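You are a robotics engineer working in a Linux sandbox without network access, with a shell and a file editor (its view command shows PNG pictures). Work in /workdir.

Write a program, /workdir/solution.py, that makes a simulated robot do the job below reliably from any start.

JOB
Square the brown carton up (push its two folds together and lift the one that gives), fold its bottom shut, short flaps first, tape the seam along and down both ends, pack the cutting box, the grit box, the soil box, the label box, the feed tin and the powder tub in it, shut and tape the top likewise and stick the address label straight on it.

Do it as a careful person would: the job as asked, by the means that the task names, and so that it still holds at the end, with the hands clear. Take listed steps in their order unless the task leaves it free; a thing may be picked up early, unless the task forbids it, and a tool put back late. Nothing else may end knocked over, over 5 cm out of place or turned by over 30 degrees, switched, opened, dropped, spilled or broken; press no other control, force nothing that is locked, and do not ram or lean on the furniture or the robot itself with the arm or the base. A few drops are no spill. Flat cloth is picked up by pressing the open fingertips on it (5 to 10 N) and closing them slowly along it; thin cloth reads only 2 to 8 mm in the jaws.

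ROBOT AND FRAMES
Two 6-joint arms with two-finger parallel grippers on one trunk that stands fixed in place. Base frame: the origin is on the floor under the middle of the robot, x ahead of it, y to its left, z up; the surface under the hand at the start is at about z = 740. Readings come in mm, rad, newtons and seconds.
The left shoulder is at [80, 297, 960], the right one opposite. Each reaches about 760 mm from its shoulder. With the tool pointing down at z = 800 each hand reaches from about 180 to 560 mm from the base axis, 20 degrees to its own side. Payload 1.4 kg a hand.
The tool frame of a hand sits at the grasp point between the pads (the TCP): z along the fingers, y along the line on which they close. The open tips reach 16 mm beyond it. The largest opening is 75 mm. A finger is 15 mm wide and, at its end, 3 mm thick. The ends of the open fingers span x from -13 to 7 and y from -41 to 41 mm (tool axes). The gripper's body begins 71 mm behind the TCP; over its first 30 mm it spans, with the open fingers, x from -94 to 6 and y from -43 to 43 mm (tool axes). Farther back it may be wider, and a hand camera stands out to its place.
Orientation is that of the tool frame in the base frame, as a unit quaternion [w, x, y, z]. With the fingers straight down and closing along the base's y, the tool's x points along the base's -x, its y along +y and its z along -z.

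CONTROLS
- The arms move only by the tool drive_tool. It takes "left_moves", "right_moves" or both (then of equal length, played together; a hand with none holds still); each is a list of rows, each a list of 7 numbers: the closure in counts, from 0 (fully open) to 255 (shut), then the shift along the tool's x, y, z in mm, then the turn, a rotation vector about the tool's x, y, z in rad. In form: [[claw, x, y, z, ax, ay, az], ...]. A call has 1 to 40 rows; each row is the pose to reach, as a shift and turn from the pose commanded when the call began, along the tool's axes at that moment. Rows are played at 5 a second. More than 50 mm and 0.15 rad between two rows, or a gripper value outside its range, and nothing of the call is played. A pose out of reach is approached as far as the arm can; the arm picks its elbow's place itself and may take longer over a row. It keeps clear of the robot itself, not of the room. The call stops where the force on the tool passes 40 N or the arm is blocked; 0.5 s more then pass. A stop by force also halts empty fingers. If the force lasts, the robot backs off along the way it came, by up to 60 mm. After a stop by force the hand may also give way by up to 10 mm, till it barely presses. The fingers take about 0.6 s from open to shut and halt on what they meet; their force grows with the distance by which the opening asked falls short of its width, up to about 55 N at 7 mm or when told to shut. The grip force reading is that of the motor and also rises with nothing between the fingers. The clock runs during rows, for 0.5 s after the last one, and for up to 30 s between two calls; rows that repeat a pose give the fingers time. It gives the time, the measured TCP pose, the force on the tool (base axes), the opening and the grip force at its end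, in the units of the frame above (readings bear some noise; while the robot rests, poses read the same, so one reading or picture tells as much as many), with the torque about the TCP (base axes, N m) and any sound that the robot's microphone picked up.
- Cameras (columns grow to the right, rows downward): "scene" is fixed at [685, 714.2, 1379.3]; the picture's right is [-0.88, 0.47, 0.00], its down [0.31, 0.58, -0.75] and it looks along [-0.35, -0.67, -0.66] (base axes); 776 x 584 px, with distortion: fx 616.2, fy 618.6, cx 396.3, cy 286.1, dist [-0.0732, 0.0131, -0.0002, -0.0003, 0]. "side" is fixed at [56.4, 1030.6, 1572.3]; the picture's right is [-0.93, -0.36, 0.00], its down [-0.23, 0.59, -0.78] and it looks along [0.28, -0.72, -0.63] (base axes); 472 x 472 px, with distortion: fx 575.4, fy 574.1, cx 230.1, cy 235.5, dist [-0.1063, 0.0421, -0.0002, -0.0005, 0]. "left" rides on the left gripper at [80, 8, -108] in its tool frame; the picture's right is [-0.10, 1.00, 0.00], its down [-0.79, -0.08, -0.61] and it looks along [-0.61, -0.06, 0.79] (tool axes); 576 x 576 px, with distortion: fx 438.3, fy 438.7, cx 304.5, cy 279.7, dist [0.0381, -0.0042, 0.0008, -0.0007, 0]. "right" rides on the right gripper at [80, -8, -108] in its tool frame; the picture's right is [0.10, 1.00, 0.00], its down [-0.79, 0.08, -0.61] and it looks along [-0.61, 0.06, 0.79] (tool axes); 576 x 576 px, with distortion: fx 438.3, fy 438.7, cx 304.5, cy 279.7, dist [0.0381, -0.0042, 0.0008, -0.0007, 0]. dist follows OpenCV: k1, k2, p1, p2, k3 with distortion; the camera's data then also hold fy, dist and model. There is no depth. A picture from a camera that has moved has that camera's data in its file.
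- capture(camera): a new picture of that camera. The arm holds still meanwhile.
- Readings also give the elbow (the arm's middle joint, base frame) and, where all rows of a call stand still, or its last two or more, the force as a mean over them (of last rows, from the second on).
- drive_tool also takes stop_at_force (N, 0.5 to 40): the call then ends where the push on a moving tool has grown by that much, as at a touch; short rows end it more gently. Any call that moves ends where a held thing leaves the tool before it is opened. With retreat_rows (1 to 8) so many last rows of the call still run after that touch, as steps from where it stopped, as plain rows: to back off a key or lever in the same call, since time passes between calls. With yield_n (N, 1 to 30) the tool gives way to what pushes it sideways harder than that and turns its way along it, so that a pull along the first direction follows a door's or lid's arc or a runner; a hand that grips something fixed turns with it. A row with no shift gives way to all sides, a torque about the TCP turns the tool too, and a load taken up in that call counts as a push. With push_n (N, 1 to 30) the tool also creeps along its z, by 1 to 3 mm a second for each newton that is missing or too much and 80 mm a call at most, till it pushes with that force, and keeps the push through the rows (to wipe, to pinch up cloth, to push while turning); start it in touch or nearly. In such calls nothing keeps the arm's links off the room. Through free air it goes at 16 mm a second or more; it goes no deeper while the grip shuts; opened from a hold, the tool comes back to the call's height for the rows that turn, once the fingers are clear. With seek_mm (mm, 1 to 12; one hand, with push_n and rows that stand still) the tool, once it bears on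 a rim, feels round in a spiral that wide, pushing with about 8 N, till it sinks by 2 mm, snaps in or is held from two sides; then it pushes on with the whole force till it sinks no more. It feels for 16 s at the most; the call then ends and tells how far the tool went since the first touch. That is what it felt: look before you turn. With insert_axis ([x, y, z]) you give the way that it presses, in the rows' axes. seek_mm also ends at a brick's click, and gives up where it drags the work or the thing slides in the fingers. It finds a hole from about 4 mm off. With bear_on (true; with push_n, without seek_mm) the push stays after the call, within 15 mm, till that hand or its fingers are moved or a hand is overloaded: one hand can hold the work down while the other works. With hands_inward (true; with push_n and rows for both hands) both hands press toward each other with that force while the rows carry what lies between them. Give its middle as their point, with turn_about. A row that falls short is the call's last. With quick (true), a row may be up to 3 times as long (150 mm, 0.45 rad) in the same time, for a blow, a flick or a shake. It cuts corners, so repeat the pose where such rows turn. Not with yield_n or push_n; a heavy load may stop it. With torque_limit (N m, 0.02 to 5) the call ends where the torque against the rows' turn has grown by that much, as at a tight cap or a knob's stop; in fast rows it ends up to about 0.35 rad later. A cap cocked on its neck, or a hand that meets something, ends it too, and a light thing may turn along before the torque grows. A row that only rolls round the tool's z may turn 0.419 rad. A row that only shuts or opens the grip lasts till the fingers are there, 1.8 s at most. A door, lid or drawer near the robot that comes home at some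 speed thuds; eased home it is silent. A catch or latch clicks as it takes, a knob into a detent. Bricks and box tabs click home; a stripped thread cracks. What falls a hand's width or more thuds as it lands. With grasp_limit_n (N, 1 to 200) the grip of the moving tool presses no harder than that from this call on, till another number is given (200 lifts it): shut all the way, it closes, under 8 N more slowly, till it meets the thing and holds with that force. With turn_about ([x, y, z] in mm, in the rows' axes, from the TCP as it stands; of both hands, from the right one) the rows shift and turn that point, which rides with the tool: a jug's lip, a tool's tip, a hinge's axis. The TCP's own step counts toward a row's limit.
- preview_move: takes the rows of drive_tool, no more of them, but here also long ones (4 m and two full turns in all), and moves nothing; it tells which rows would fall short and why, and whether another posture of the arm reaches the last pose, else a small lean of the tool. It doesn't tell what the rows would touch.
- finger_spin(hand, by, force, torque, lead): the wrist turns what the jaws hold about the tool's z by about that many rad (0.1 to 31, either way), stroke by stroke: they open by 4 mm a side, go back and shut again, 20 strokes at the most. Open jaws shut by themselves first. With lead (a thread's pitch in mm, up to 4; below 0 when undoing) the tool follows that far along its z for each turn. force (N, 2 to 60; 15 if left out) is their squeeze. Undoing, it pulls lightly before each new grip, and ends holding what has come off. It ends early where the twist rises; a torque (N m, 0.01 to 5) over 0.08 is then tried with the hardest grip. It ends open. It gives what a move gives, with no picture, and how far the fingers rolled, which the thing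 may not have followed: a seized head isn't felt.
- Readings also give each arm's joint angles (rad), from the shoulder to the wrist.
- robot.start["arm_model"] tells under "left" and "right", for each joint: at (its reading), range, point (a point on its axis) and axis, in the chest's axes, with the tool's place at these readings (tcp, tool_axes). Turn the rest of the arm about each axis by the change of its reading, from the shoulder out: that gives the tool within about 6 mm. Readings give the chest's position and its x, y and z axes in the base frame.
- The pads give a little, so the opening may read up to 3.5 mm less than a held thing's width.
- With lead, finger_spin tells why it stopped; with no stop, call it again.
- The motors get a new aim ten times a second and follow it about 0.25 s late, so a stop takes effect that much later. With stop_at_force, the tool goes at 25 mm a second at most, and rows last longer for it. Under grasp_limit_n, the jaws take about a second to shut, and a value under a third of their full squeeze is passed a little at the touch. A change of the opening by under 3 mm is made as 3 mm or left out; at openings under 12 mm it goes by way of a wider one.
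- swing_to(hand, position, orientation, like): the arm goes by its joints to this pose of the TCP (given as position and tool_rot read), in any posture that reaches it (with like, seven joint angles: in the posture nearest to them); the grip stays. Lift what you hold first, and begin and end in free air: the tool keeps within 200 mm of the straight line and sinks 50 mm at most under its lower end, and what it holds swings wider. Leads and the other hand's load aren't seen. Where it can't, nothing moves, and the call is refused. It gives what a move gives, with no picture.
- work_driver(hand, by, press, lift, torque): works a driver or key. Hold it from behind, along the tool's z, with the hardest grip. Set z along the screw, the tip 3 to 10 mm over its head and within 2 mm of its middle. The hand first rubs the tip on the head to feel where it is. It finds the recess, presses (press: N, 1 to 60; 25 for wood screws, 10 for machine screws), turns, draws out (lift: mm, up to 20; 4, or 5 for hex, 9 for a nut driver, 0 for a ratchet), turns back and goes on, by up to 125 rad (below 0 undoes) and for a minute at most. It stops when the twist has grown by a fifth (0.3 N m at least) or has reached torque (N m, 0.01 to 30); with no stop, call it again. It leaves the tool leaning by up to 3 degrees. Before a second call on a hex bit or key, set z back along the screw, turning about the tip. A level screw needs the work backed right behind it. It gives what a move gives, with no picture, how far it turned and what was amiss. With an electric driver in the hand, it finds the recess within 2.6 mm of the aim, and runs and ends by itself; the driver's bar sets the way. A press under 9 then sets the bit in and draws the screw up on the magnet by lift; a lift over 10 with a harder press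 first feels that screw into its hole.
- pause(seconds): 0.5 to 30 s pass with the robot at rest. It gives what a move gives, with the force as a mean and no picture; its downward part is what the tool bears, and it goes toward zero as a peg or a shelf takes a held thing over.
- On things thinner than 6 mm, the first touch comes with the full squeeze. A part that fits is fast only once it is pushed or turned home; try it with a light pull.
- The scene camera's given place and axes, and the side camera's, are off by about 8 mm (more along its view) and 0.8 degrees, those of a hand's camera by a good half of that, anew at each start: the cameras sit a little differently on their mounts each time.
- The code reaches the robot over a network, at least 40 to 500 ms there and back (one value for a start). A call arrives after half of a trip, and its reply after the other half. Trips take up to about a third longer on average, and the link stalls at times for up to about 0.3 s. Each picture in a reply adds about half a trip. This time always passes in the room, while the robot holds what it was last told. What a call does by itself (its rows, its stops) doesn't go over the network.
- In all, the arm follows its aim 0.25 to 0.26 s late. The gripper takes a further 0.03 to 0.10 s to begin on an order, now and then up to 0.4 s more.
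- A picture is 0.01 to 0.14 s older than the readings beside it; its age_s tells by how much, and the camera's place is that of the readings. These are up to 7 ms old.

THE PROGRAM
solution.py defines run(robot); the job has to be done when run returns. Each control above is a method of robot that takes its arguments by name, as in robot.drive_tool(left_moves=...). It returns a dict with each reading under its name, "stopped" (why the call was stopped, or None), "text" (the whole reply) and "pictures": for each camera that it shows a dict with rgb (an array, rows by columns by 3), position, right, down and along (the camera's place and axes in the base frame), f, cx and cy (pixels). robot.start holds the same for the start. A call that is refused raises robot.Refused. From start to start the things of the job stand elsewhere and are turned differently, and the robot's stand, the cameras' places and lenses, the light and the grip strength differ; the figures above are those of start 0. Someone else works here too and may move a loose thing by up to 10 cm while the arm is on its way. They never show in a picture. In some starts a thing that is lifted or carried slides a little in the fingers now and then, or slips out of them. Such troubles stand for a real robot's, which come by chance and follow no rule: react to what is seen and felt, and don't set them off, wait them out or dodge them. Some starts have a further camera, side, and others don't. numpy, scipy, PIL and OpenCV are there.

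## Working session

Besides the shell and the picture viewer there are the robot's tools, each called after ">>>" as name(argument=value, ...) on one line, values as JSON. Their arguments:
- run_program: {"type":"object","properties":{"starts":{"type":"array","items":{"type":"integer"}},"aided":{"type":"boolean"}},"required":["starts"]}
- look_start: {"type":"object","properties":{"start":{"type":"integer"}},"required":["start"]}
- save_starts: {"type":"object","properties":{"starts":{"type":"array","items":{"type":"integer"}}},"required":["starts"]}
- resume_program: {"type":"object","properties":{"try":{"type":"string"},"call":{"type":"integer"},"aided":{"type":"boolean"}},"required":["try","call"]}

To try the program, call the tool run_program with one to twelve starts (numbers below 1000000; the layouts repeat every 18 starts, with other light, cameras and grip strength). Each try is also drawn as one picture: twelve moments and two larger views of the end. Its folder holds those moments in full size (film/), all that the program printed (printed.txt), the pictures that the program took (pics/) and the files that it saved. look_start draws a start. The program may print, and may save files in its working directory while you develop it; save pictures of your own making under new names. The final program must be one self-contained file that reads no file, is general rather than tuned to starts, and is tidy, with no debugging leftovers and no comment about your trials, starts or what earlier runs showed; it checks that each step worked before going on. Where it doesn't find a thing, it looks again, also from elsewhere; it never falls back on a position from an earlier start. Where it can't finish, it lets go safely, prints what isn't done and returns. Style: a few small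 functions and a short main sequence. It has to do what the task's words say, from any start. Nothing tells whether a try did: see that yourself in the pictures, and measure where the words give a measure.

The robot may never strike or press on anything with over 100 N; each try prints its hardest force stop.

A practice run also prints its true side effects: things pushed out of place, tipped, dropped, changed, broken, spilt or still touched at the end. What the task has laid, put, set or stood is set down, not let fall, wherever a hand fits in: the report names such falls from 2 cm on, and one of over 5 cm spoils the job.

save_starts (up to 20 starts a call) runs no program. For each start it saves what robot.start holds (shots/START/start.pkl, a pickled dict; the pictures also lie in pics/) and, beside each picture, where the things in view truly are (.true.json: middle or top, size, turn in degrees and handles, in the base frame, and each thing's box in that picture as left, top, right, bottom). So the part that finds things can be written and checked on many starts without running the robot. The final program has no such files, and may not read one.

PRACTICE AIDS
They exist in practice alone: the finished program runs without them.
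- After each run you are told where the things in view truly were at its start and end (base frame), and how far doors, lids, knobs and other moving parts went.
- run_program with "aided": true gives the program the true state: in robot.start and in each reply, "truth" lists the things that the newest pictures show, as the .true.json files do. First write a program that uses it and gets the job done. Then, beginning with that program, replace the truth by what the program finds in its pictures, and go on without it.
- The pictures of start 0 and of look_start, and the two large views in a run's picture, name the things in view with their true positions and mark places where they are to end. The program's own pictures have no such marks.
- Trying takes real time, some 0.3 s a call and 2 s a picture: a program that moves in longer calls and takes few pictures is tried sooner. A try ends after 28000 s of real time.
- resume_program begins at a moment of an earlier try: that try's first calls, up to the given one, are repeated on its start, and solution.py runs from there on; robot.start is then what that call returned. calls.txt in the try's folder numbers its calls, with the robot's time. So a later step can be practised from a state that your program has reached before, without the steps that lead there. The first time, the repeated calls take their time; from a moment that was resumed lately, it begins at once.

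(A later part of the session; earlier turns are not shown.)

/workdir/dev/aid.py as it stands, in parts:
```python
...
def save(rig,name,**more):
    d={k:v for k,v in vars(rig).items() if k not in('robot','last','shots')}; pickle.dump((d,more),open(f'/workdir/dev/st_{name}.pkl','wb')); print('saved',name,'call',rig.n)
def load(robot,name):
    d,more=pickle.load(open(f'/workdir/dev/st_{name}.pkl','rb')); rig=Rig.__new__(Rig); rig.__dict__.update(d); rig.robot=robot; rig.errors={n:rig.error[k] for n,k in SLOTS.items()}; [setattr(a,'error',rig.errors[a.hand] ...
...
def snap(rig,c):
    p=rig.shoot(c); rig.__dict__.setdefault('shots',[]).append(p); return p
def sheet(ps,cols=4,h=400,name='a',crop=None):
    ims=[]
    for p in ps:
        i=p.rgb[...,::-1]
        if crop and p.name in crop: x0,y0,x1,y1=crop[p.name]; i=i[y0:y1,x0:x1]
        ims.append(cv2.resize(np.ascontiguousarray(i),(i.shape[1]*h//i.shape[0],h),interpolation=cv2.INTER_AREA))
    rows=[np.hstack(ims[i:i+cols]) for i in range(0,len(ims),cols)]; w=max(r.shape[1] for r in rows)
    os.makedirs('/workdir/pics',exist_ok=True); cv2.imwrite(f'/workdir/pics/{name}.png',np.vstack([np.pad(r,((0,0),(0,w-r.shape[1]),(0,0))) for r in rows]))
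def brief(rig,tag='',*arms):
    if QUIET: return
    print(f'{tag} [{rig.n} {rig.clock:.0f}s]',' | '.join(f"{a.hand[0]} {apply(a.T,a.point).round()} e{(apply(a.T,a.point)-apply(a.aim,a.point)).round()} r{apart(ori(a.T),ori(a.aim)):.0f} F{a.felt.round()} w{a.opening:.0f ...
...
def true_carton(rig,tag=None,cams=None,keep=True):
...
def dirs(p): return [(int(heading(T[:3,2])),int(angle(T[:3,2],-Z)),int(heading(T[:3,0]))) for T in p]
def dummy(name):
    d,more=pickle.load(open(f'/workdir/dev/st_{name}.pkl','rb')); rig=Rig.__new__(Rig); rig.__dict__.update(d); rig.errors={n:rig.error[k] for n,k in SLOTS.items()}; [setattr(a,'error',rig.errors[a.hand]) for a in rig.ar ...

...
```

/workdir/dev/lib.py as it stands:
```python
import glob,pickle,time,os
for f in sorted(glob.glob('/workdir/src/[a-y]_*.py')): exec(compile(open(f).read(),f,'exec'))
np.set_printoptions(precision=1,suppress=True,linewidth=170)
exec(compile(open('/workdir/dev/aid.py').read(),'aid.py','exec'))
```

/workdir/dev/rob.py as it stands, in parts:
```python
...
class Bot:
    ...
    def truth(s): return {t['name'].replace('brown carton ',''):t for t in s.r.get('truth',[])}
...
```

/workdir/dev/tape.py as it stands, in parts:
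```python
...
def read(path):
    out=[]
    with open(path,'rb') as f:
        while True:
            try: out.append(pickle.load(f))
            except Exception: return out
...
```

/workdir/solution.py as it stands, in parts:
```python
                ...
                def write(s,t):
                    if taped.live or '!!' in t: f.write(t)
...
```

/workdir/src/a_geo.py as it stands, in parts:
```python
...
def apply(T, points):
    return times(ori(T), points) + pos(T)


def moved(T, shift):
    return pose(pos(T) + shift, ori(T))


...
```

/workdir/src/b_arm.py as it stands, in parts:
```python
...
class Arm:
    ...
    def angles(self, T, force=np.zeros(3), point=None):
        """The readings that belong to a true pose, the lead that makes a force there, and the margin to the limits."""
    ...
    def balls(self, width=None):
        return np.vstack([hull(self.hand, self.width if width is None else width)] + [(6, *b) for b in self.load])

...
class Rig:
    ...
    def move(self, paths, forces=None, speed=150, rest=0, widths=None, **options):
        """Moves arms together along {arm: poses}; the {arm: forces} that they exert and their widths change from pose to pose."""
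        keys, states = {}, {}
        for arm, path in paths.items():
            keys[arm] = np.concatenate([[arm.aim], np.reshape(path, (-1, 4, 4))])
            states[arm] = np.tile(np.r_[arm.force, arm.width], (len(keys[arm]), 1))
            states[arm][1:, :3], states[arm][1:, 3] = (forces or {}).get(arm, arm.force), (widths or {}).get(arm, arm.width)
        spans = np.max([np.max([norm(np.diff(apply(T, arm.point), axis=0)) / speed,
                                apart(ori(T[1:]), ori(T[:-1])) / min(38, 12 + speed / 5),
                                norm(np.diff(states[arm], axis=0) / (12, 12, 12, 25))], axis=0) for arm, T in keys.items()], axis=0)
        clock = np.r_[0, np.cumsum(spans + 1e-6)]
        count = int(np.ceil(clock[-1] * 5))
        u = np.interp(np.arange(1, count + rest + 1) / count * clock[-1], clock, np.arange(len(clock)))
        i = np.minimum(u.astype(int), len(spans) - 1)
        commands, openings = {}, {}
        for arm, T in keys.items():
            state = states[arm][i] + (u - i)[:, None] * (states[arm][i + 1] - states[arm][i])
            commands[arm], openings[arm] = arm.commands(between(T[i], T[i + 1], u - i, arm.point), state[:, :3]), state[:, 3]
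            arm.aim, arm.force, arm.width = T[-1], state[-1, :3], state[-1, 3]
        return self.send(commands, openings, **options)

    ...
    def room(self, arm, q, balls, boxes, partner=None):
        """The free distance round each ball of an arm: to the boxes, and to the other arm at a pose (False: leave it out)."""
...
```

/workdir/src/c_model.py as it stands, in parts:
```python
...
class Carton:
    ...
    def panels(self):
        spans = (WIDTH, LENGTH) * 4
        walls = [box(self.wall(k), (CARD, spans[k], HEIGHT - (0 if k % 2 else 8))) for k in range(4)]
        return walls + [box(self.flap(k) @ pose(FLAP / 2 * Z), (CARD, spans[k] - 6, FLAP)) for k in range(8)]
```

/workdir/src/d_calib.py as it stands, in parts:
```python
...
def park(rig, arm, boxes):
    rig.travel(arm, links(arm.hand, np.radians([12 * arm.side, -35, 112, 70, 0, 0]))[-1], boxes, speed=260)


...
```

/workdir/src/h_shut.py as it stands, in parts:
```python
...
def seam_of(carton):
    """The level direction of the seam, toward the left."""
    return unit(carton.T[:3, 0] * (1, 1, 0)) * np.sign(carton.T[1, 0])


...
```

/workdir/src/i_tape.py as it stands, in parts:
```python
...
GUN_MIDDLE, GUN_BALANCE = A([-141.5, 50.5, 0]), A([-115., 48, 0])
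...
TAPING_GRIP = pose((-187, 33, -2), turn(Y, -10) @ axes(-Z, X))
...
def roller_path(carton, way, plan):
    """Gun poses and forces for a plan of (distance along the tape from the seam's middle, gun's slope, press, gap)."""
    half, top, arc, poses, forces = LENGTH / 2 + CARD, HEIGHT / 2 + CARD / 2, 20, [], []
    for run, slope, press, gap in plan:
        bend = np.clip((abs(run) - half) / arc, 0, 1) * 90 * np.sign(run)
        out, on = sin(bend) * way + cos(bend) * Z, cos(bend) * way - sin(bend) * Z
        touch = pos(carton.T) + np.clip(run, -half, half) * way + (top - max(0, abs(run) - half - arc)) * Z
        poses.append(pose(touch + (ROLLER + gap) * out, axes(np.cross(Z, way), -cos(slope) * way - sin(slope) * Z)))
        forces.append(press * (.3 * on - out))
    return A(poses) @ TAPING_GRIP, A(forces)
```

View /workdir/pics/a.png

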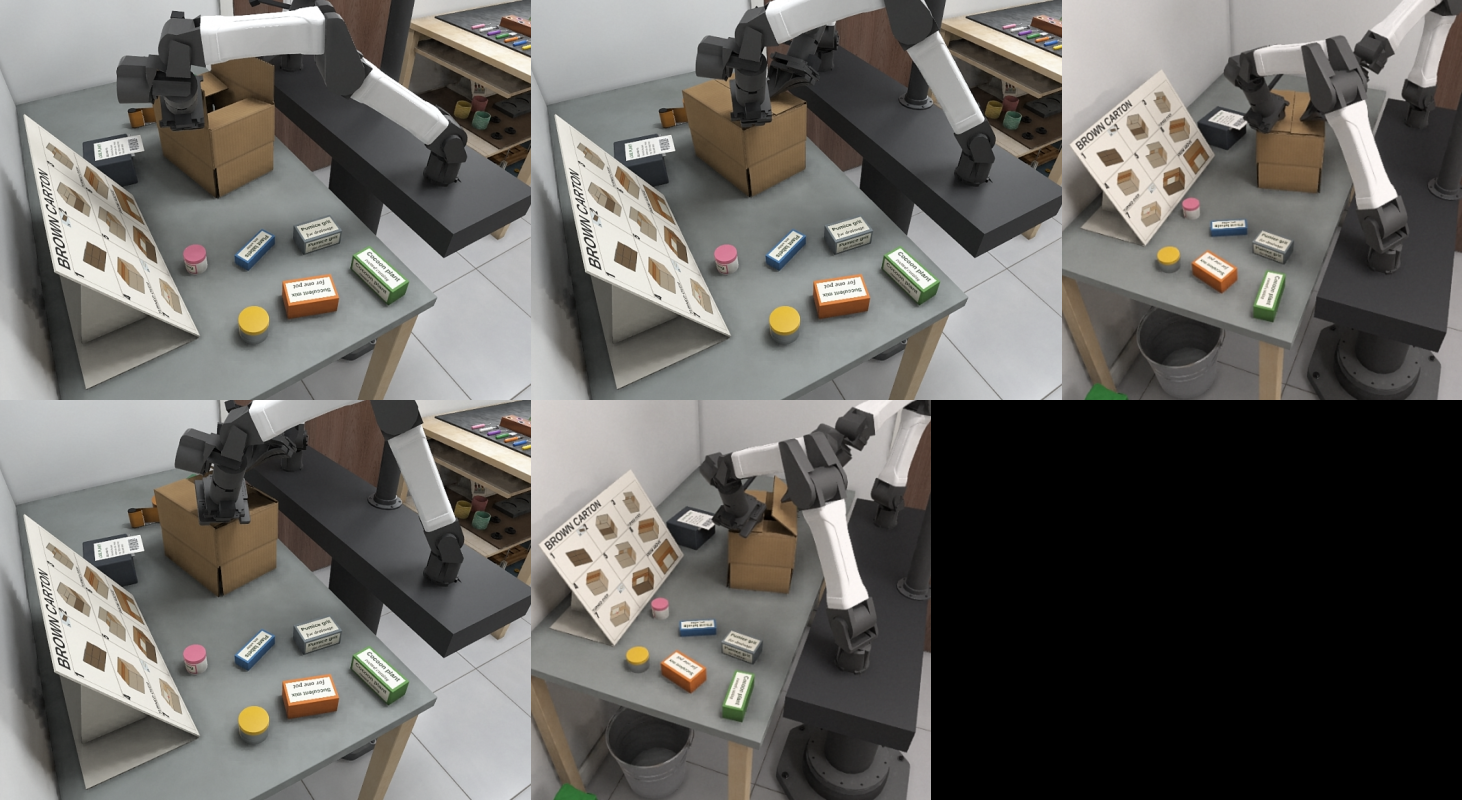

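```bash
cd /workdir; python - <<'E'
s=open('src/b_arm.py').read()
s=s.replace("""        keys, states = {}, {}
        for arm, path in paths.items():
            keys[arm] = np.concatenate([[arm.aim], np.reshape(path, (-1, 4, 4))])
""","""        keys, states = {}, {}
        for arm, path in zip(paths, np.broadcast_arrays(*[np.reshape(path, (-1, 4, 4)) for path in paths.values()])):
            keys[arm] = np.concatenate([[arm.aim], path])
""")
open('src/b_arm.py','w').write(s)
E
rm -f dev/log*
```

```text
(no output)
```

>>> resume_program(try="061_start0", call=95, aided=true)

```text
start 0: the program ran to its end; ended at 202 s after 34 calls; force stops 0; side effects: pk carton back bottom is still touched; pk carton front bottom is still touched; pk gun is still touched; picture: runs/066_start0/film.png
truly, at the start (base frame, mm): brown carton middle [429.0, 21.0, 742.0], turned -90.0 degrees; cutting box middle [272.0, 385.0, 760.0], turned 95.0 degrees; brown carton inside top [384.0, 21.0, 828.0], turned -90.0 degrees; grit box middle [316.0, 240.0, 759.0], turned 174.0 degrees; soil box middle [412.0, 363.0, 760.0], turned -18.0 degrees; label box middle [443.0, 209.0, 752.0], turned 26.0 degrees; feed tin middle [526.0, 367.0, 759.0], turned 14.0 degrees; powder tub middle [561.0, 184.0, 760.0], turned 93.0 degrees; address label middle [611.0, -191.0, 815.0], turned -98.0 degrees; brown carton front bottom flap middle [335.0, 22.0, 742.0], turned to 0.0 degrees (shut 90.0, open 0.0); brown carton left bottom flap middle [339.0, 57.0, 749.0], turned to 0.0 degrees (shut 90.0, open 0.0); brown carton back bottom flap middle [334.0, -148.0, 752.0], turned to 0.0 degrees (shut 90.0, open 0.0); brown carton left wall middle [429.0, 56.0, 749.0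], turned to 2.0 degrees (shut 90.0, open 0.0); brown carton back wall middle [428.0, -149.0, 752.0], turned to 178.0 degrees (shut 90.0, open 0.0); brown carton left top flap middle [519.0, 56.0, 749.0], turned to 0.0 degrees (shut 90.0, open 0.0); brown carton front top flap middle [523.0, 21.0, 742.0], turned to 0.0 degrees (shut 90.0, open 0.0)
truly, at the end (base frame, mm): brown carton middle [301.0, -145.0, 876.0], turned -75.0 degrees; cutting box middle [272.0, 385.0, 760.0], turned 95.0 degrees; brown carton inside top [385.0, -124.0, 921.0], turned -75.0 degrees; grit box middle [316.0, 240.0, 759.0], turned 174.0 degrees; soil box middle [412.0, 363.0, 760.0], turned -18.0 degrees; label box middle [443.0, 209.0, 752.0], turned 26.0 degrees; feed tin middle [526.0, 367.0, 759.0], turned 14.0 degrees; powder tub middle [561.0, 184.0, 760.0], turned 93.0 degrees; address label middle [611.0, -191.0, 815.0], turned -98.0 degrees; brown carton left bottom flap middle [365.0, -46.0, 918.0], turned to 96.7 degrees (shut 90.0, open 0.0); green tape gun middle [429.0, -321.0, 1023.0], turned -24.0 degrees; brown carton back bottom flap middle [427.0, -111.0, 929.0], turned to 87.7 degrees (shut 90.0, open 0.0); brown carton front bottom flap middle [343.0, -135.0, 927.0], turned to 90.7 degrees (shut 90.0, open 0.0); brown carton left wall middle [354.0, -5.0, 876.0], turned to 90.3 degrees (shut 90.0, open 0.0); brown carton back wall middle [469.0, -100.0, 876.0], turned to 89.7 degrees (shut 90.0, open 0.0); brown carton right bottom flap middle [404.0, -200.0, 917.0], turned to 98.3 degrees (shut 90.0, open 0.0)
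truly, parts that move: brown carton front bottom flap turns from 90 (shut) to 0 (open) degrees: 0 at the start, -1.4 to 90.7 on the way, 90.7 at the end; brown carton left bottom flap turns from 90 (shut) to 0 (open) degrees: 0 at the start, 0 to 99.6 on the way, 96.7 at the end; brown carton back bottom flap turns from 90 (shut) to 0 (open) degrees: 0 at the start, -1.5 to 90.7 on the way, 87.7 at the end; brown carton left wall turns from 90 (shut) to 0 (open) degrees: 2 at the start, 2 to 90.3 on the way, 90.3 at the end; brown carton back wall turns from 90 (shut) to 0 (open) degrees: 178 at the start, 89.7 to 178 on the way, 89.7 at the end; brown carton left top flap turns from 90 (shut) to 0 (open) degrees: 0 at the start, 0 to 0 on the way, 0 at the end; brown carton front top flap turns from 90 (shut) to 0 (open) degrees: 0 at the start, 0 to 1.2 on the way, 0.7 at the end; brown carton right bottom flap turns from 90 (shut) to 0 (open) degrees: 100.2 at the start, 98 to 100.2 on the way, 98.3 at the end
```

```bash
cd /workdir; tail -n +9 dev/log*.txt
```

```text
press [105 166s] l [399. -67. 932.] e[-1. -0.  4.] r1 F[ 3.  1. 13.] w0 | r [358. -73. 933.] e[ 4. -2.  5.] r1 F[-1.  1. 11.] w0
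long [107 166s] at [ 387. -118.  876.] x [ 25. -97.   0.] z [ -0.   0. 100.] corner 88 [98. 90. 96. 90.  0.  0.  0.  1.]
aside [108 169s] l [398. -67. 932.] e[-2. -1.  3.] r1 F[ 0.  1. 12.] w0 | r [ 371. -128.  931.] e[-0. 11.  3.] r3 F[ 2.  3. 10.] w0
aside [110 169s] at [ 387. -122.  876.] x [ 25. -97.  -0.] z [ -0.  -0. 100.] corner 90 [98. 91. 97. 91.  0.  0.  0.  1.]
over [111 174s] l [377. -66. 934.] e[ 4. -7.  5.] r3 F[ 3. -1. 14.] w55 | r [ 369. -129.  931.] e[-2. 10.  3.] r2 F[ 0.  3. 10.] w0
over [113 174s] at [ 385. -123.  876.] x [ 25. -97.   0.] z [  0.   0. 100.] corner 90 [98. 88. 97. 91.  0.  0.  0.  1.]
held [116 176s] at [ 385. -123.  876.] x [ 25. -97.   0.] z [  0.   0. 100.] corner 90 [98. 88. 97. 91.  0.  0.  0.  1.]
held [116 176s] l [377. -66. 934.] e[ 4. -7.  6.] r3 F[ 3. -1. 15.] w55 | r [ 349. -151.  988.] e[ 0. -1. -1.] r0 F[-0. -2. -4.] w0
gun gripped [121 190s] r [ 373. -491.  768.] e[ 2. -3.  1.] r1 F[2. 0. 0.] w22
gun lifted [122 191s] r [ 373. -490.  793.] e[ 3. -2.  1.] r1 F[-0. -1. -8.] w22
ready [126 202s] l [377. -66. 934.] e[ 3. -7.  5.] r2 F[ 3. -2. 13.] w55 | r [ 426. -278.  880.] e[-0. -0.  1.] r0 F[-2.  0. -5.] w22
ready [128 202s] at [ 385. -123.  876.] x [ 25. -97.   0.] z [ -0.   0. 100.] corner 90 [98. 88. 97. 91.  0.  0.  0.  1.]
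{'name': 'green tape gun', 'centre': [429.0, -321.0, 1023.0], 'size': [307.0, 125.0, 58.0], 'yaw': -24.0, 'tilt': 93, 'foot_top_z': [866.0, 1180.0], 'handles': [[419.0, -301.0, 1115.0]], 'n': 129} [ 436.6 -322.2 1023.2]
saved ready call 129
```

```bash
cd /workdir/dev; cat > t3.py <<'E'
from lib import *
rig,m=dummy('ready'); c=m.c; way=seam_of(c); H=LENGTH/2+CARD; l,r=rig.arms
plan=[(-H-70,88,0,12),(-H-70,88,5,0),(-H-20,85,5,0),(-H,80,7,0),(-80,75,8,0),(-50,75,8,0),(-20,70,8,0),(0,70,8,0),(20,65,8,0),(60,60,8,0),(H,52,8,0),(H+20,45,4,0),(H+70,45,4,0),(H+75,58,3,0)]
P,F=roller_path(c,way,plan)
for p,T,f in zip(plan,P,F):
    q,_,mg=r.angles(T,f); b=r.balls()
    print(p,np.degrees(q).round(),mg.round(2),'left',rig.room(r,q+r.error[:6],b,[]).min().round(),'carton',rig.room(r,q+r.error[:6],b,c.panels(),False)[np.r_[:len(b)-len(r.load),len(b)-len(r.load)+2:len(b)]].min().round())
print((apply(l.T,TIP)-pos(c.T))@way, dirs([l.T]))
E
python t3.py
```

```text
(-193.5, 88, 0, 12) [ -7. -25. 141. -13.  21.  -9.] 0.63 left 51.0 carton 6.0
(-193.5, 88, 5, 0) [ -4. -26. 141. -12.  18.  -8.] 0.62 left 50.0 carton -10.0
(-143.5, 85, 5, 0) [ -0. -28. 131.   0.  15. -10.] 0.8 left 48.0 carton 10.0
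(-123.5, 80, 7, 0) [  9. -29. 129.   3.   5. -14.] 0.79 left 47.0 carton 14.0
(-80, 75, 8, 0) [ 26. -28. 129.   3. -13. -16.] 0.78 left 48.0 carton 12.0
(-50, 75, 8, 0) [ 33. -26. 128.   2. -21. -14.] 0.8 left 48.0 carton 12.0
(-20, 70, 8, 0) [ 45. -21. 125.   0. -33. -17.] 0.85 left 13.0 carton 12.0
(0, 70, 8, 0) [ 48. -19. 124.  -0. -36. -16.] 0.88 left -5.0 carton 12.0
(20, 65, 8, 0) [ 55. -12. 120.  -2. -44. -19.] 0.83 left -28.0 carton 12.0
(60, 60, 8, 0) [ 63.  -3. 113.  -3. -53. -22.] 0.68 left -41.0 carton 12.0
(123.5, 52, 8, 0) [ 72.  15.  96.  -0. -62. -25.] 0.52 left -39.0 carton 17.0
(143.5, 45, 4, 0) [ 75.  23.  92.  -3. -67. -32.] 0.28 left -38.0 carton 16.0
(193.5, 45, 4, 0) [ 75.  26.  99. -14. -67. -32.] 0.28 left -44.0 carton 0.0
(198.5, 58, 3, 0) [ 71.  15. 108. -12. -61. -20.] 0.39 left -43.0 carton -7.0
56.98851446915875 [(-103, 31, -106)]
```

```bash
cd /workdir; cat > dev/exp.py <<'E'
from lib import *
REPLAY=False
def run(robot):
    rig,m=load(robot,'ready'); c=m.c; room=m.room; l,r=rig.arms
    way=seam_of(c); H=LENGTH/2+CARD
    plan=[(-H-70,86,0,10),(-H-70,86,5,0),(-H-45,86,5,0),(-H-20,85,5,0),(-H-10,82,6,0),(-H,80,7,0),(-80,75,8,0),(-30,72,8,0)]
    P,F=roller_path(c,way,plan); P=moved(P,7*X)
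    known=set(rig.truth)
    for p,T,f in zip(plan,P,F):
        s=rig.move({r:T,l:l.aim},{r:f,l:-14*Z-.6*(f@way)*way},speed=40); brief(rig,str(p)); t=true_carton(rig,'  ',['side'])
        print('    roller',apply(inv(t.T),apply(r.T,r.point)).round(),{k:v for k,v in rig.truth.items() if k not in known},rig.truth['green tape gun']['centre'],apply(r.T@inv(TAPING_GRIP),GUN_MIDDLE).round(),rig.truth['green tape gun']['tilt'])
        if s: break
    snap(rig,'right');snap(rig,'left');snap(rig,'scene')
    save(rig,'half',c=c,room=room,gun=m.gun,home=m.home)
    sheet(rig.shots,4,380,crop={'side':(150,0,400,250),'scene':(150,0,500,330)})
E
rm -f dev/log*
```

```text
(no output)
```

>>> resume_program(try="066_start0", call=129, aided=true)

```text
start 0: the program ran to its end; ended at 216 s after 19 calls; force stops 0; side effects: pk carton front bottom is still touched; pk gun is still touched; picture: runs/067_start0/film.png
truly, at the start (base frame, mm): brown carton middle [429.0, 21.0, 742.0], turned -90.0 degrees; cutting box middle [272.0, 385.0, 760.0], turned 95.0 degrees; brown carton inside top [384.0, 21.0, 828.0], turned -90.0 degrees; grit box middle [316.0, 240.0, 759.0], turned 174.0 degrees; soil box middle [412.0, 363.0, 760.0], turned -18.0 degrees; label box middle [443.0, 209.0, 752.0], turned 26.0 degrees; feed tin middle [526.0, 367.0, 759.0], turned 14.0 degrees; powder tub middle [561.0, 184.0, 760.0], turned 93.0 degrees; address label middle [611.0, -191.0, 815.0], turned -98.0 degrees; brown carton front bottom flap middle [335.0, 22.0, 742.0], turned to 0.0 degrees (shut 90.0, open 0.0); brown carton left bottom flap middle [339.0, 57.0, 749.0], turned to 0.0 degrees (shut 90.0, open 0.0); brown carton back bottom flap middle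 [334.0, -148.0, 752.0], turned to 0.0 degrees (shut 90.0, open 0.0); brown carton left wall middle [429.0, 56.0, 749.0], turned to 2.0 degrees (shut 90.0, open 0.0); brown carton back wall middle [428.0, -149.0, 752.0], turned to 178.0 degrees (shut 90.0, open 0.0); brown carton left top flap middle [519.0, 56.0, 749.0], turned to 0.0 degrees (shut 90.0, open 0.0); brown carton front top flap middle [523.0, 21.0, 742.0], turned to 0.0 degrees (shut 90.0, open 0.0)
truly, at the end (base frame, mm): brown carton middle [300.0, -146.0, 876.0], turned -75.0 degrees; cutting box middle [272.0, 385.0, 760.0], turned 95.0 degrees; brown carton inside top [384.0, -124.0, 921.0], turned -75.0 degrees; grit box middle [316.0, 240.0, 759.0], turned 174.0 degrees; soil box middle [412.0, 363.0, 760.0], turned -18.0 degrees; label box middle [443.0, 209.0, 752.0], turned 26.0 degrees; feed tin middle [526.0, 367.0, 759.0], turned 14.0 degrees; powder tub middle [561.0, 184.0, 760.0], turned 93.0 degrees; address label middle [611.0, -191.0, 815.0], turned -98.0 degrees; brown carton left bottom flap middle [365.0, -46.0, 918.0], turned to 96.7 degrees (shut 90.0, open 0.0); green tape gun middle [392.0, -143.0, 1090.0], turned -61.0 degrees; brown carton back bottom flap middle [426.0, -111.0, 927.0], turned to 90.2 degrees (shut 90.0, open 0.0); brown carton front bottom flap middle [342.0, -135.0, 927.0], turned to 90.7 degrees (shut 90.0, open 0.0); brown carton left wall middle [354.0, -5.0, 876.0], turned to 90.3 degrees (shut 90.0, open 0.0); brown carton back wall middle [468.0, -100.0, 876.0], turned to 89.7 degrees (shut 90.0, open 0.0); brown carton left top flap middle [354.0, -5.0, 786.0], turned to 0.0 degrees (shut 90.0, open 0.0)
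truly, parts that move: brown carton front bottom flap turns from 90 (shut) to 0 (open) degrees: 0 at the start, -1.4 to 90.7 on the way, 90.7 at the end; brown carton left bottom flap turns from 90 (shut) to 0 (open) degrees: 0 at the start, 0 to 99.6 on the way, 96.7 at the end; brown carton back bottom flap turns from 90 (shut) to 0 (open) degrees: 0 at the start, -1.5 to 90.7 on the way, 90.2 at the end; brown carton left wall turns from 90 (shut) to 0 (open) degrees: 2 at the start, 2 to 90.3 on the way, 90.3 at the end; brown carton back wall turns from 90 (shut) to 0 (open) degrees: 178 at the start, 89.7 to 178 on the way, 89.7 at the end; brown carton left top flap turns from 90 (shut) to 0 (open) degrees: 0 at the start, 0 to 0 on the way, 0 at the end; brown carton front top flap turns from 90 (shut) to 0 (open) degrees: 0 at the start, 0 to 1.2 on the way, 0.7 at the end; brown carton right bottom flap turns from 90 (shut) to 0 (open) degrees: 100.2 at the start, 98 to 100.2 on the way, 98.5 at the end
```

```bash
cd /workdir; cat dev/log*.txt
```

```text
tape 090822_0 replays 0
(-193.5, 86, 0, 10) [130 204s] l [377. -66. 934.] e[ 3. -7.  5.] r2 F[ 0. -2. 14.] w55 | r [ 429. -262.  880.] e[0. 1. 1.] r0 F[ 4. -2. -2.] w22
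   [131 204s] at [ 385. -123.  876.] x [ 25. -97.   0.] z [ -0.   0. 100.] corner 90 [98. 88. 97. 91.  0.  0.  0.  1.]
    roller [146.   8.   3.] {} [430.0, -302.0, 1024.0] [ 438. -302. 1025.] 93
  > 132 ['heard: rip'] []
(-193.5, 86, 5, 0) [132 205s] l [377. -66. 934.] e[ 4. -7.  6.] r3 F[ 1.  1. 15.] w55 | r [ 432. -250.  889.] e[ 6.  4. 10.] r2 F[ 2. -6. -4.] w22
   [133 205s] at [ 385. -123.  876.] x [ 25. -97.   0.] z [ -0.   0. 100.] corner 90 [98. 88. 97. 91.  0.  0.  0.  1.]
    roller [135.  14.  12.] {} [430.0, -291.0, 1033.0] [ 438. -291. 1033.] 94
  > 134 ['heard: rip'] []
(-168.5, 86, 5, 0) [134 207s] l [377. -66. 934.] e[ 4. -7.  6.] r3 F[ 0.  0. 15.] w55 | r [ 436. -250.  916.] e[10.  4. 12.] r3 F[ 2. -4. -7.] w22
   [135 207s] at [ 385. -123.  876.] x [ 25. -97.   0.] z [ -0.   0. 100.] corner 90 [98. 88. 97. 91.  0.  0.  0.  1.]
    roller [136.  18.  39.] {} [432.0, -290.0, 1060.0] [ 440. -290. 1060.] 95
(-143.5, 85, 5, 0) [136 208s] l [377. -66. 934.] e[ 4. -7.  6.] r3 F[-0.  0. 15.] w55 | r [ 424. -212.  946.] e[-1. 42. 17.] r7 F[ 0. -1. -7.] w22
   [137 208s] at [ 385. -123.  876.] x [ 25. -97.   0.] z [ -0.   0. 100.] corner 90 [98. 88. 97. 91.  0.  0.  0.  1.]
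    roller [96. 16. 69.] {} [425.0, -258.0, 1087.0] [ 434. -261. 1087.] 95
  > 138 ['heard: snap, rip'] []
(-133.5, 82, 6, 0) [138 210s] l [377. -66. 934.] e[ 4. -7.  5.] r2 F[-2.  2. 13.] w55 | r [ 410. -196.  942.] e[-16.  54.   5.] r10 F[-0.  0. -2.] w22
   [139 210s] at [ 384. -123.  876.] x [ 25. -97.   0.] z [ -0.   0. 100.] corner 90 [98. 90. 97. 91.  0.  0.  0.  1.]
    roller [77.  6. 65.] {} [416.0, -240.0, 1083.0] [ 426. -244. 1083.] 93
  > 140 ['heard: rip'] []
(-123.5, 80, 7, 0) [140 211s] l [376. -66. 933.] e[ 3. -7.  5.] r2 F[-1.  1. 12.] w55 | r [ 412. -211.  941.] e[-10.  32.   1.] r6 F[ 0. -0.  2.] w22
   [141 211s] at [ 384. -123.  876.] x [ 25. -97.   0.] z [ -0.   0. 100.] corner 90 [98. 90. 97. 91.  0.  0.  0.  1.]
    roller [92.  5. 65.] {} [415.0, -245.0, 1086.0] [ 424. -247. 1087.] 93
  > 142 ['heard: rip'] []
(-80, 75, 8, 0) [142 213s] l [376. -66. 933.] e[ 3. -7.  5.] r2 F[-0.  0. 14.] w55 | r [ 411. -178.  942.] e[-1. 22.  2.] r3 F[-0. -2.  2.] w22
   [143 213s] at [ 384. -123.  876.] x [ 25. -97.   0.] z [ -0.   0. 100.] corner 90 [98. 90. 97. 91.  0.  0.  0.  1.]
    roller [60. 12. 66.] {} [405.0, -196.0, 1089.0] [ 414. -197. 1091.] 93
  > 144 ['heard: rip'] []
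(-30, 72, 8, 0) [144 215s] l [376. -66. 933.] e[ 3. -7.  5.] r2 F[-1.  1. 13.] w55 | r [ 401. -132.  943.] e[ 2. 20.  2.] r4 F[-0. -3.  2.] w22
   [145 215s] at [ 384. -123.  876.] x [ 25. -97.   0.] z [ -0.   0. 100.] corner 90 [98. 90. 97. 91.  0.  0.  0.  1.]
    roller [13. 14. 66.] {} [392.0, -143.0, 1090.0] [ 401. -144. 1093.] 93
saved half call 148
```

View /workdir/pics/a.png

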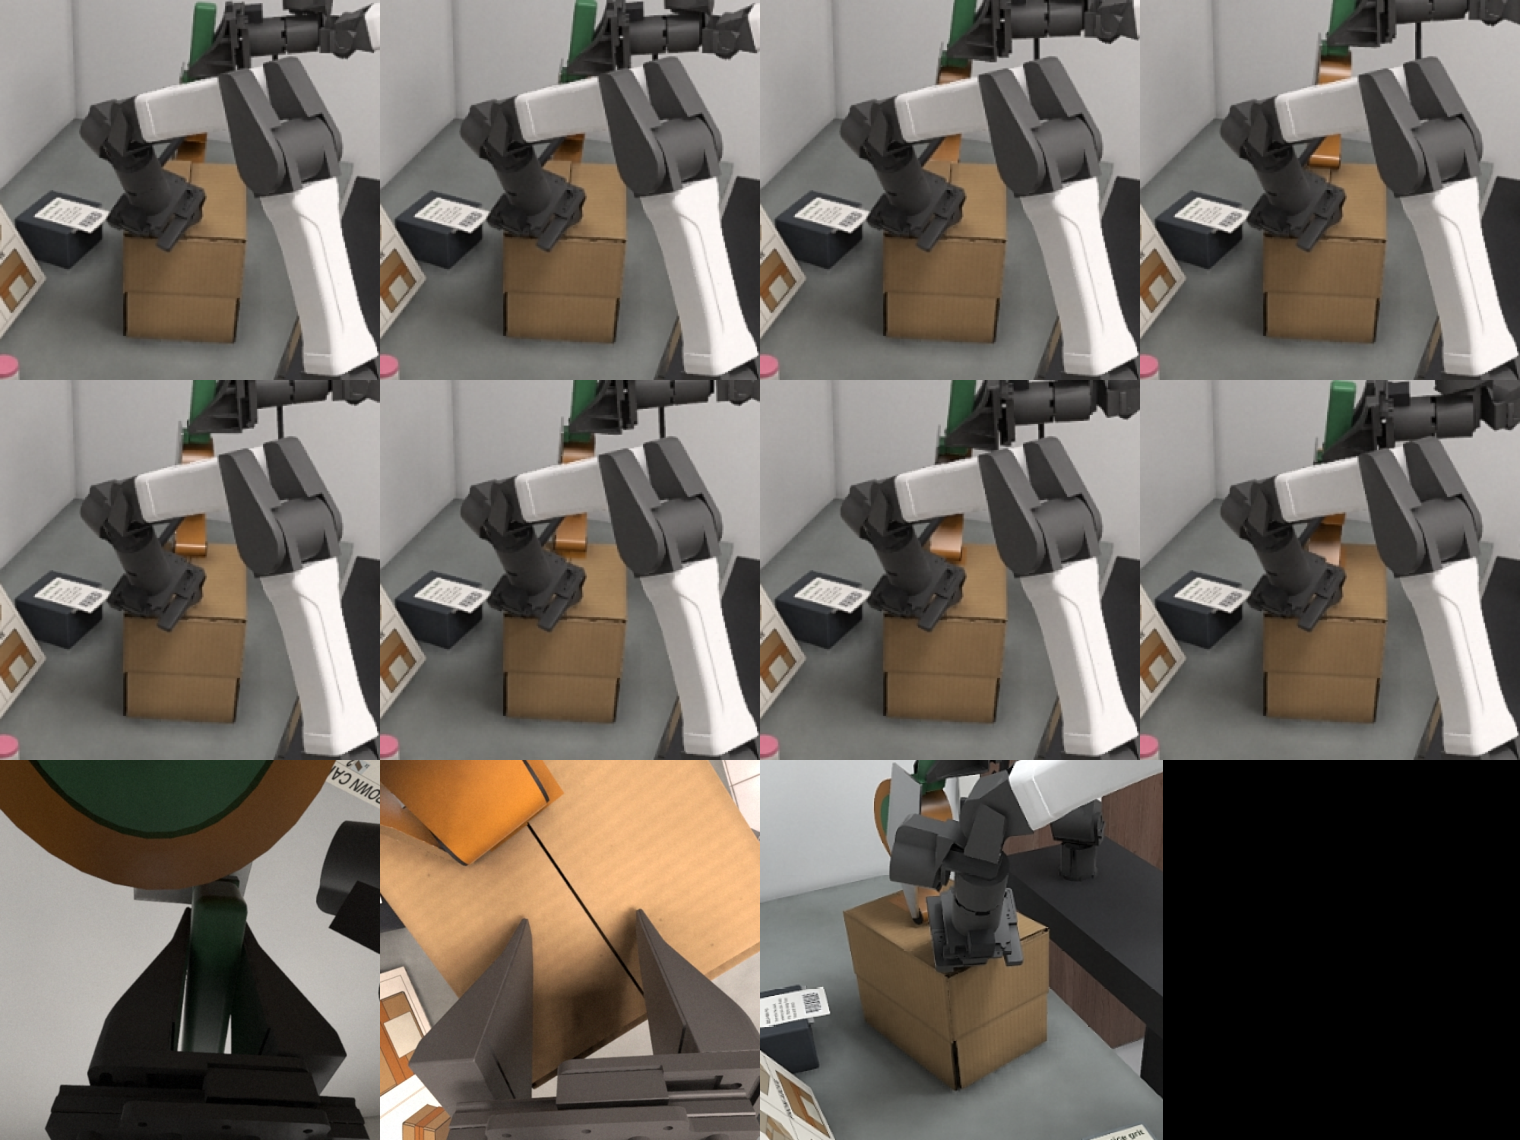

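```bash
cd /workdir; ls runs/067_start0 runs/067_start0/pics | head -40; cat runs/067_start0/calls.txt | tail -20; python - <<'E'
import cv2,glob,numpy as np
f=sorted(glob.glob('/workdir/runs/067_start0/pics/*side.png'))
ims=[cv2.resize(cv2.imread(x)[60:160,250:350],None,fx=4,fy=4,interpolation=cv2.INTER_CUBIC) for x in f[-6:]]
s=sorted(glob.glob('/workdir/runs/067_start0/pics/*scene.png'))[-1]
im=cv2.resize(cv2.imread(s)[40:240,200:400],None,fx=4,fy=4,interpolation=cv2.INTER_CUBIC)
cv2.imwrite('/workdir/pics/a.png',np.hstack([np.vstack([np.hstack(ims[0:2]),np.hstack(ims[2:4])]),im]))
E
```

```text
runs/067_start0:
calls.txt
film
film.png
pics
printed.txt
solution.py

runs/067_start0/pics:
159_right.json
159_right.png
161_side.json
161_side.png
163_side.json
163_side.png
165_side.json
165_side.png
167_side.json
167_side.png
170_side.json
170_side.png
172_side.json
172_side.png
174_side.json
174_side.png
176_side.json
176_side.png
177_right.json
177_right.png
178_left.json
178_left.png
179_scene.json
179_scene.png
129 202.4 s capture
130 203.7 s drive_tool
131 203.8 s capture
132 205.1 s drive_tool
133 205.2 s capture
134 206.7 s drive_tool
135 206.8 s capture
136 208.2 s drive_tool
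137 208.3 s capture
138 209.6 s drive_tool
139 209.7 s capture
140 211.1 s drive_tool
141 211.2 s capture
142 213.0 s drive_tool
143 213.1 s capture
144 215.2 s drive_tool
145 215.3 s capture
146 215.5 s capture
147 215.7 s capture
148 215.8 s capture
```

View /workdir/pics/a.png

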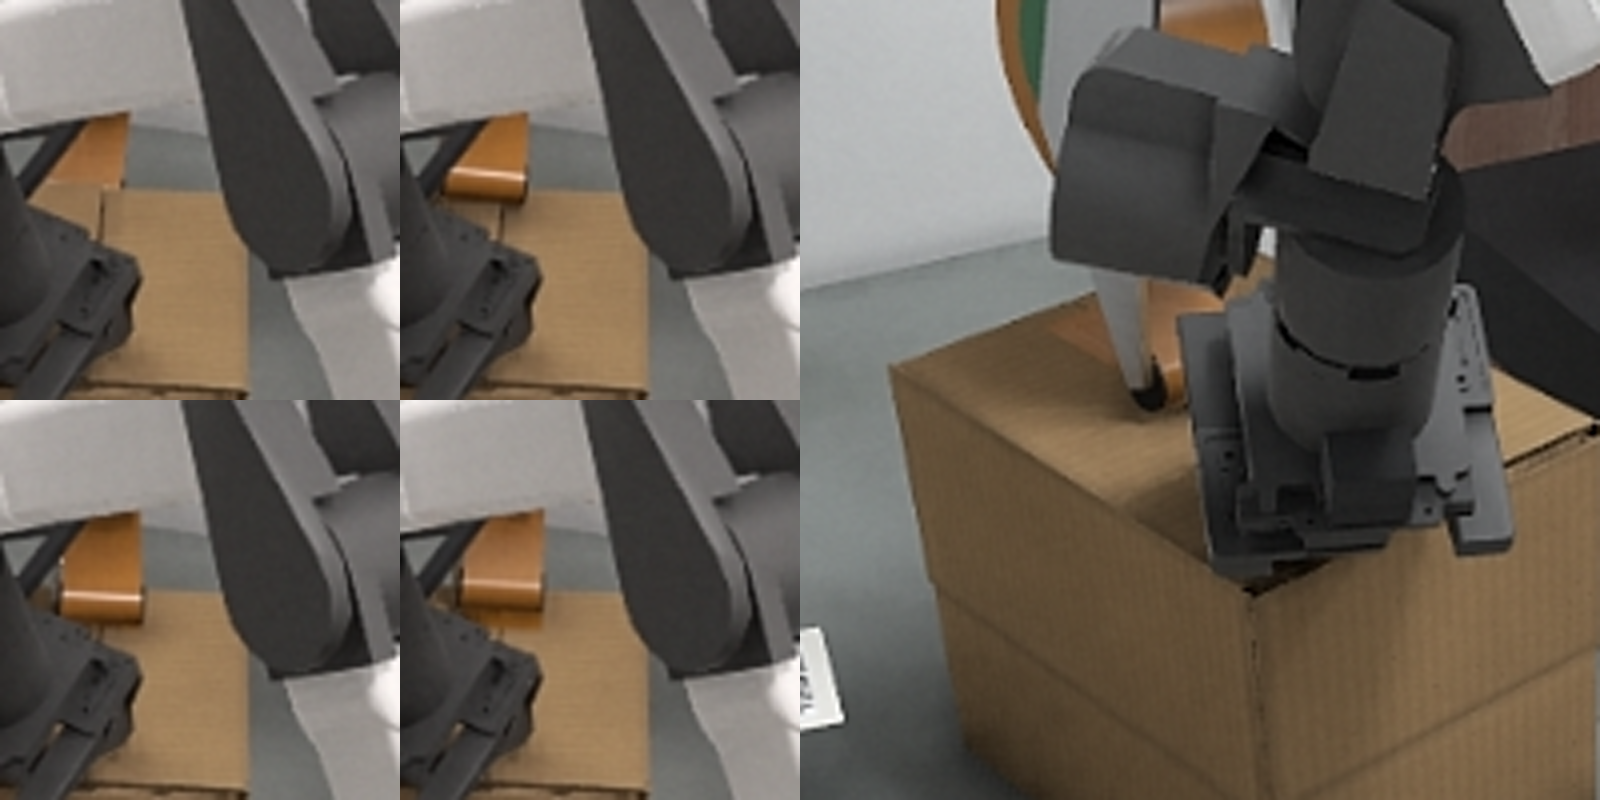

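```bash
cd /workdir; sed -i 's/forces.append(press \* (.3 \* on - out))/forces.append(press * (.05 * on - out))/' src/i_tape.py; cat >> dev/aid.py <<'E'
def gun_state(rig,t,way):
    r=rig.right; G=r.T@inv(TAPING_GRIP); g=rig.truth['green tape gun']; d=A(g['handles'][0])-g['centre']; e=apply(G,(-230,33,0))-apply(G,GUN_MIDDLE)
    ac=np.cross(way,Z); p=pos(G)-pos(t.T); slope=np.degrees(np.arctan2(-G[2,0],-G[:3,0]@way))
    print(f'    roller s{p@way:.0f} lat{p@ac:.0f} z{p[2]:.0f} slope {slope:.0f} (true {slope+np.degrees(np.arctan2(d[2],d@way)-np.arctan2(e[2],e@way)):.0f}) off',(g['centre']-apply(G,GUN_MIDDLE)).round(),'carton',pos(t.T).round(),t.flaps[[1,3]].round())
E
cat > dev/exp.py <<'E'
from lib import *
REPLAY=False
def run(robot):
    rig,m=load(robot,'half'); c=m.c; room=m.room; l,r=rig.arms
    way=seam_of(c); H=LENGTH/2+CARD
    def go(plan):
        P,F=roller_path(c,way,plan)
        for p,T,f in zip(plan,P,F):
            s=rig.move({r:T},{r:f},speed=40); print(p,end=''); gun_state(rig,true_carton(rig,None,['side'],keep=False),way)
            if 'snap' in rig.last.get('text',''): return
    go([(-10,b,6,0) for b in (72,78,84,88,92,96,100,105,110)]); snap(rig,'scene')
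    go([(-10,70,6,0)])
    rig.move({l:[l.aim,moved(l.aim,60*Z+30*way)]},{l:0*Z}); true_carton(rig,'left off',['scene'])
    park(rig,l,room+c.panels())
    go([(20,65,6,0),(60,55,6,0),(100,45,6,0),(H,45,5,0),(H+7,45,4,0),(H+14,45,3,0),(H+20,45,2,0),(H+35,45,1,0),(H+50,45,1,0),(H+70,45,1,0),(H+70,52,1,0),(H+70,60,1,0),(H+70,68,1,0)]); snap(rig,'scene')
    rig.move({r:moved(r.aim,50*way+30*Z)},{r:0*Z}); rig.move({r:moved(r.aim,130*Z)});  true_carton(rig,'end')
    sheet(rig.shots,3,520,crop={'side':(170,0,400,250),'scene':(170,30,460,330)})
E
rm -f dev/log*
```

```text
(no output)
```

>>> resume_program(try="067_start0", call=148, aided=true)

```text
start 0: the program ran to its end; ended at 257 s after 55 calls; force stops 0; side effects: pk gun is still touched; picture: runs/068_start0/film.png
truly, at the start (base frame, mm): brown carton middle [429.0, 21.0, 742.0], turned -90.0 degrees; cutting box middle [272.0, 385.0, 760.0], turned 95.0 degrees; brown carton inside top [384.0, 21.0, 828.0], turned -90.0 degrees; grit box middle [316.0, 240.0, 759.0], turned 174.0 degrees; soil box middle [412.0, 363.0, 760.0], turned -18.0 degrees; label box middle [443.0, 209.0, 752.0], turned 26.0 degrees; feed tin middle [526.0, 367.0, 759.0], turned 14.0 degrees; powder tub middle [561.0, 184.0, 760.0], turned 93.0 degrees; address label middle [611.0, -191.0, 815.0], turned -98.0 degrees; brown carton front bottom flap middle [335.0, 22.0, 742.0], turned to 0.0 degrees (shut 90.0, open 0.0); brown carton left bottom flap middle [339.0, 57.0, 749.0], turned to 0.0 degrees (shut 90.0, open 0.0); brown carton back bottom flap middle [334.0, -148.0, 752.0], turned to 0.0 degrees (shut 90.0, open 0.0); brown carton left wall middle [429.0, 56.0, 749.0], turned to 2.0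 degrees (shut 90.0, open 0.0); brown carton back wall middle [428.0, -149.0, 752.0], turned to 178.0 degrees (shut 90.0, open 0.0); brown carton left top flap middle [519.0, 56.0, 749.0], turned to 0.0 degrees (shut 90.0, open 0.0); brown carton front top flap middle [523.0, 21.0, 742.0], turned to 0.0 degrees (shut 90.0, open 0.0)
truly, at the end (base frame, mm): brown carton middle [303.0, -145.0, 876.0], turned -75.0 degrees; cutting box middle [272.0, 385.0, 760.0], turned 95.0 degrees; brown carton inside top [387.0, -123.0, 921.0], turned -75.0 degrees; grit box middle [316.0, 240.0, 759.0], turned 174.0 degrees; soil box middle [412.0, 363.0, 760.0], turned -18.0 degrees; label box middle [443.0, 209.0, 752.0], turned 26.0 degrees; feed tin middle [526.0, 367.0, 759.0], turned 14.0 degrees; powder tub middle [561.0, 184.0, 760.0], turned 93.0 degrees; address label middle [611.0, -191.0, 815.0], turned -98.0 degrees; green tape gun middle [324.0, 63.0, 1187.0], turned -71.0 degrees; brown carton left bottom flap middle [367.0, -46.0, 918.0], turned to 96.3 degrees (shut 90.0, open 0.0); brown carton left wall middle [356.0, -4.0, 876.0], turned to 90.3 degrees (shut 90.0, open 0.0); brown carton front bottom flap middle [345.0, -134.0, 927.0], turned to 90.7 degrees (shut 90.0, open 0.0); brown carton back bottom flap middle [429.0, -111.0, 927.0], turned to 90.0 degrees (shut 90.0, open 0.0); brown carton back wall middle [471.0, -100.0, 876.0], turned to 89.7 degrees (shut 90.0, open 0.0); brown carton right bottom flap middle [407.0, -199.0, 917.0], turned to 98.0 degrees (shut 90.0, open 0.0)
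truly, parts that move: brown carton front bottom flap turns from 90 (shut) to 0 (open) degrees: 0 at the start, 0 to 90.7 on the way, 90.7 at the end; brown carton left bottom flap turns from 90 (shut) to 0 (open) degrees: 0 at the start, 0 to 96.8 on the way, 96.3 at the end; brown carton back bottom flap turns from 90 (shut) to 0 (open) degrees: 0 at the start, 0 to 90.3 on the way, 90 at the end; brown carton left wall turns from 90 (shut) to 0 (open) degrees: 2 at the start, 2 to 90.3 on the way, 90.3 at the end; brown carton back wall turns from 90 (shut) to 0 (open) degrees: 178 at the start, 89.7 to 178 on the way, 89.7 at the end; brown carton left top flap turns from 90 (shut) to 0 (open) degrees: 0 at the start, 0 to 0 on the way, 0 at the end; brown carton front top flap turns from 90 (shut) to 0 (open) degrees: 0 at the start, 0 to 0 on the way, 0 at the end; brown carton right bottom flap turns from 90 (shut) to 0 (open) degrees: 98.3 at the start, 98 to 98.5 on the way, 98 at the end
```

```bash
cd /workdir; cat dev/log*.txt
```

```text
tape 091022_6850 replays 0
(-10, 72, 6, 0)    roller s-5 lat6 z67 slope 73 (true 73) off [-8.  1. -3.] carton [ 384. -123.  876.] [90. 91.]
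(-10, 78, 6, 0)    roller s-7 lat3 z66 slope 78 (true 79) off [-10.   3.  -3.] carton [ 384. -123.  876.] [90. 91.]
(-10, 84, 6, 0)    roller s-8 lat0 z66 slope 84 (true 84) off [-9.  2. -2.] carton [ 384. -123.  876.] [90. 91.]
(-10, 88, 6, 0)    roller s-8 lat-0 z66 slope 88 (true 88) off [-9.  2. -1.] carton [ 384. -123.  876.] [90. 91.]
(-10, 92, 6, 0)    roller s-9 lat1 z66 slope 92 (true 93) off [-10.   2.  -2.] carton [ 384. -123.  876.] [90. 91.]
(-10, 96, 6, 0)    roller s-9 lat0 z66 slope 96 (true 96) off [-9.  2. -1.] carton [ 384. -123.  876.] [90. 91.]
(-10, 100, 6, 0)    roller s-10 lat1 z66 slope 100 (true 100) off [-9.  1. -1.] carton [ 384. -123.  876.] [90. 91.]
(-10, 105, 6, 0)    roller s-10 lat1 z66 slope 105 (true 105) off [-9.  2. -1.] carton [ 384. -123.  876.] [90. 91.]
(-10, 110, 6, 0)    roller s-10 lat2 z66 slope 110 (true 110) off [-8.  2. -1.] carton [ 384. -123.  876.] [90. 91.]
  > 168 ['heard: rip'] []
(-10, 70, 6, 0)    roller s-2 lat4 z67 slope 71 (true 72) off [-9.  1. -2.] carton [ 384. -123.  876.] [90. 91.]
left off [171 232s] at [ 384. -123.  876.] x [ 26. -97.   0.] z [  0.   0. 100.] corner 90 [98. 90. 97. 91.  0.  0.  0.  1.]
(20, 65, 6, 0)    roller s16 lat1 z67 slope 64 (true 65) off [-9.  1. -3.] carton [ 384. -123.  876.] [90. 91.]
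  > 175 ['heard: rip'] []
(60, 55, 6, 0)    roller s56 lat1 z68 slope 54 (true 54) off [-8.  1. -4.] carton [ 384. -123.  876.] [90. 91.]
  > 177 ['heard: rip'] []
(100, 45, 6, 0)    roller s91 lat-2 z68 slope 44 (true 44) off [-8.  2. -5.] carton [ 384. -123.  876.] [90. 91.]
  > 179 ['heard: rip'] []
(123.5, 45, 5, 0)    roller s117 lat-2 z68 slope 44 (true 44) off [-8.  1. -5.] carton [ 384. -123.  876.] [90. 91.]
(130.5, 45, 4, 0)    roller s112 lat-5 z68 slope 42 (true 42) off [-8.  1. -6.] carton [ 384. -123.  876.] [90. 91.]
(137.5, 45, 3, 0)    roller s106 lat-8 z68 slope 40 (true 40) off [-8.  0. -5.] carton [ 384. -123.  876.] [90. 91.]
(143.5, 45, 2, 0)    roller s107 lat-7 z67 slope 41 (true 40) off [-7. -1. -4.] carton [ 384. -123.  876.] [90. 91.]
(158.5, 45, 1, 0)    roller s107 lat-6 z67 slope 40 (true 40) off [-8. -0. -5.] carton [ 385. -123.  876.] [90. 91.]
(173.5, 45, 1, 0)    roller s107 lat-5 z67 slope 39 (true 39) off [-8. -1. -4.] carton [ 385. -123.  876.] [90. 91.]
  > 191 ['heard: rip'] []
(193.5, 45, 1, 0)    roller s93 lat-7 z64 slope 35 (true 33) off [-7. -1. -3.] carton [ 385. -123.  876.] [90. 91.]
(193.5, 52, 1, 0)    roller s83 lat-7 z64 slope 41 (true 39) off [-11.  -1.  -3.] carton [ 385. -123.  876.] [90. 91.]
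(193.5, 60, 1, 0)    roller s82 lat-4 z65 slope 51 (true 49) off [-11.  -1.  -3.] carton [ 386. -122.  876.] [90. 91.]
  > 197 ['heard: rip'] []
(193.5, 68, 1, 0)    roller s96 lat12 z67 slope 64 (true 63) off [-10.  -0.  -3.] carton [ 387. -122.  876.] [90. 91.]
  > 200 ['heard: rip'] []
  > 201 ['heard: snap'] []
end [203 256s] at [ 387. -122.  876.] x [ 25. -97.   0.] z [  0.   0. 100.] corner 90 [98. 90. 96. 91.  0.  0.  0.  1.]
```

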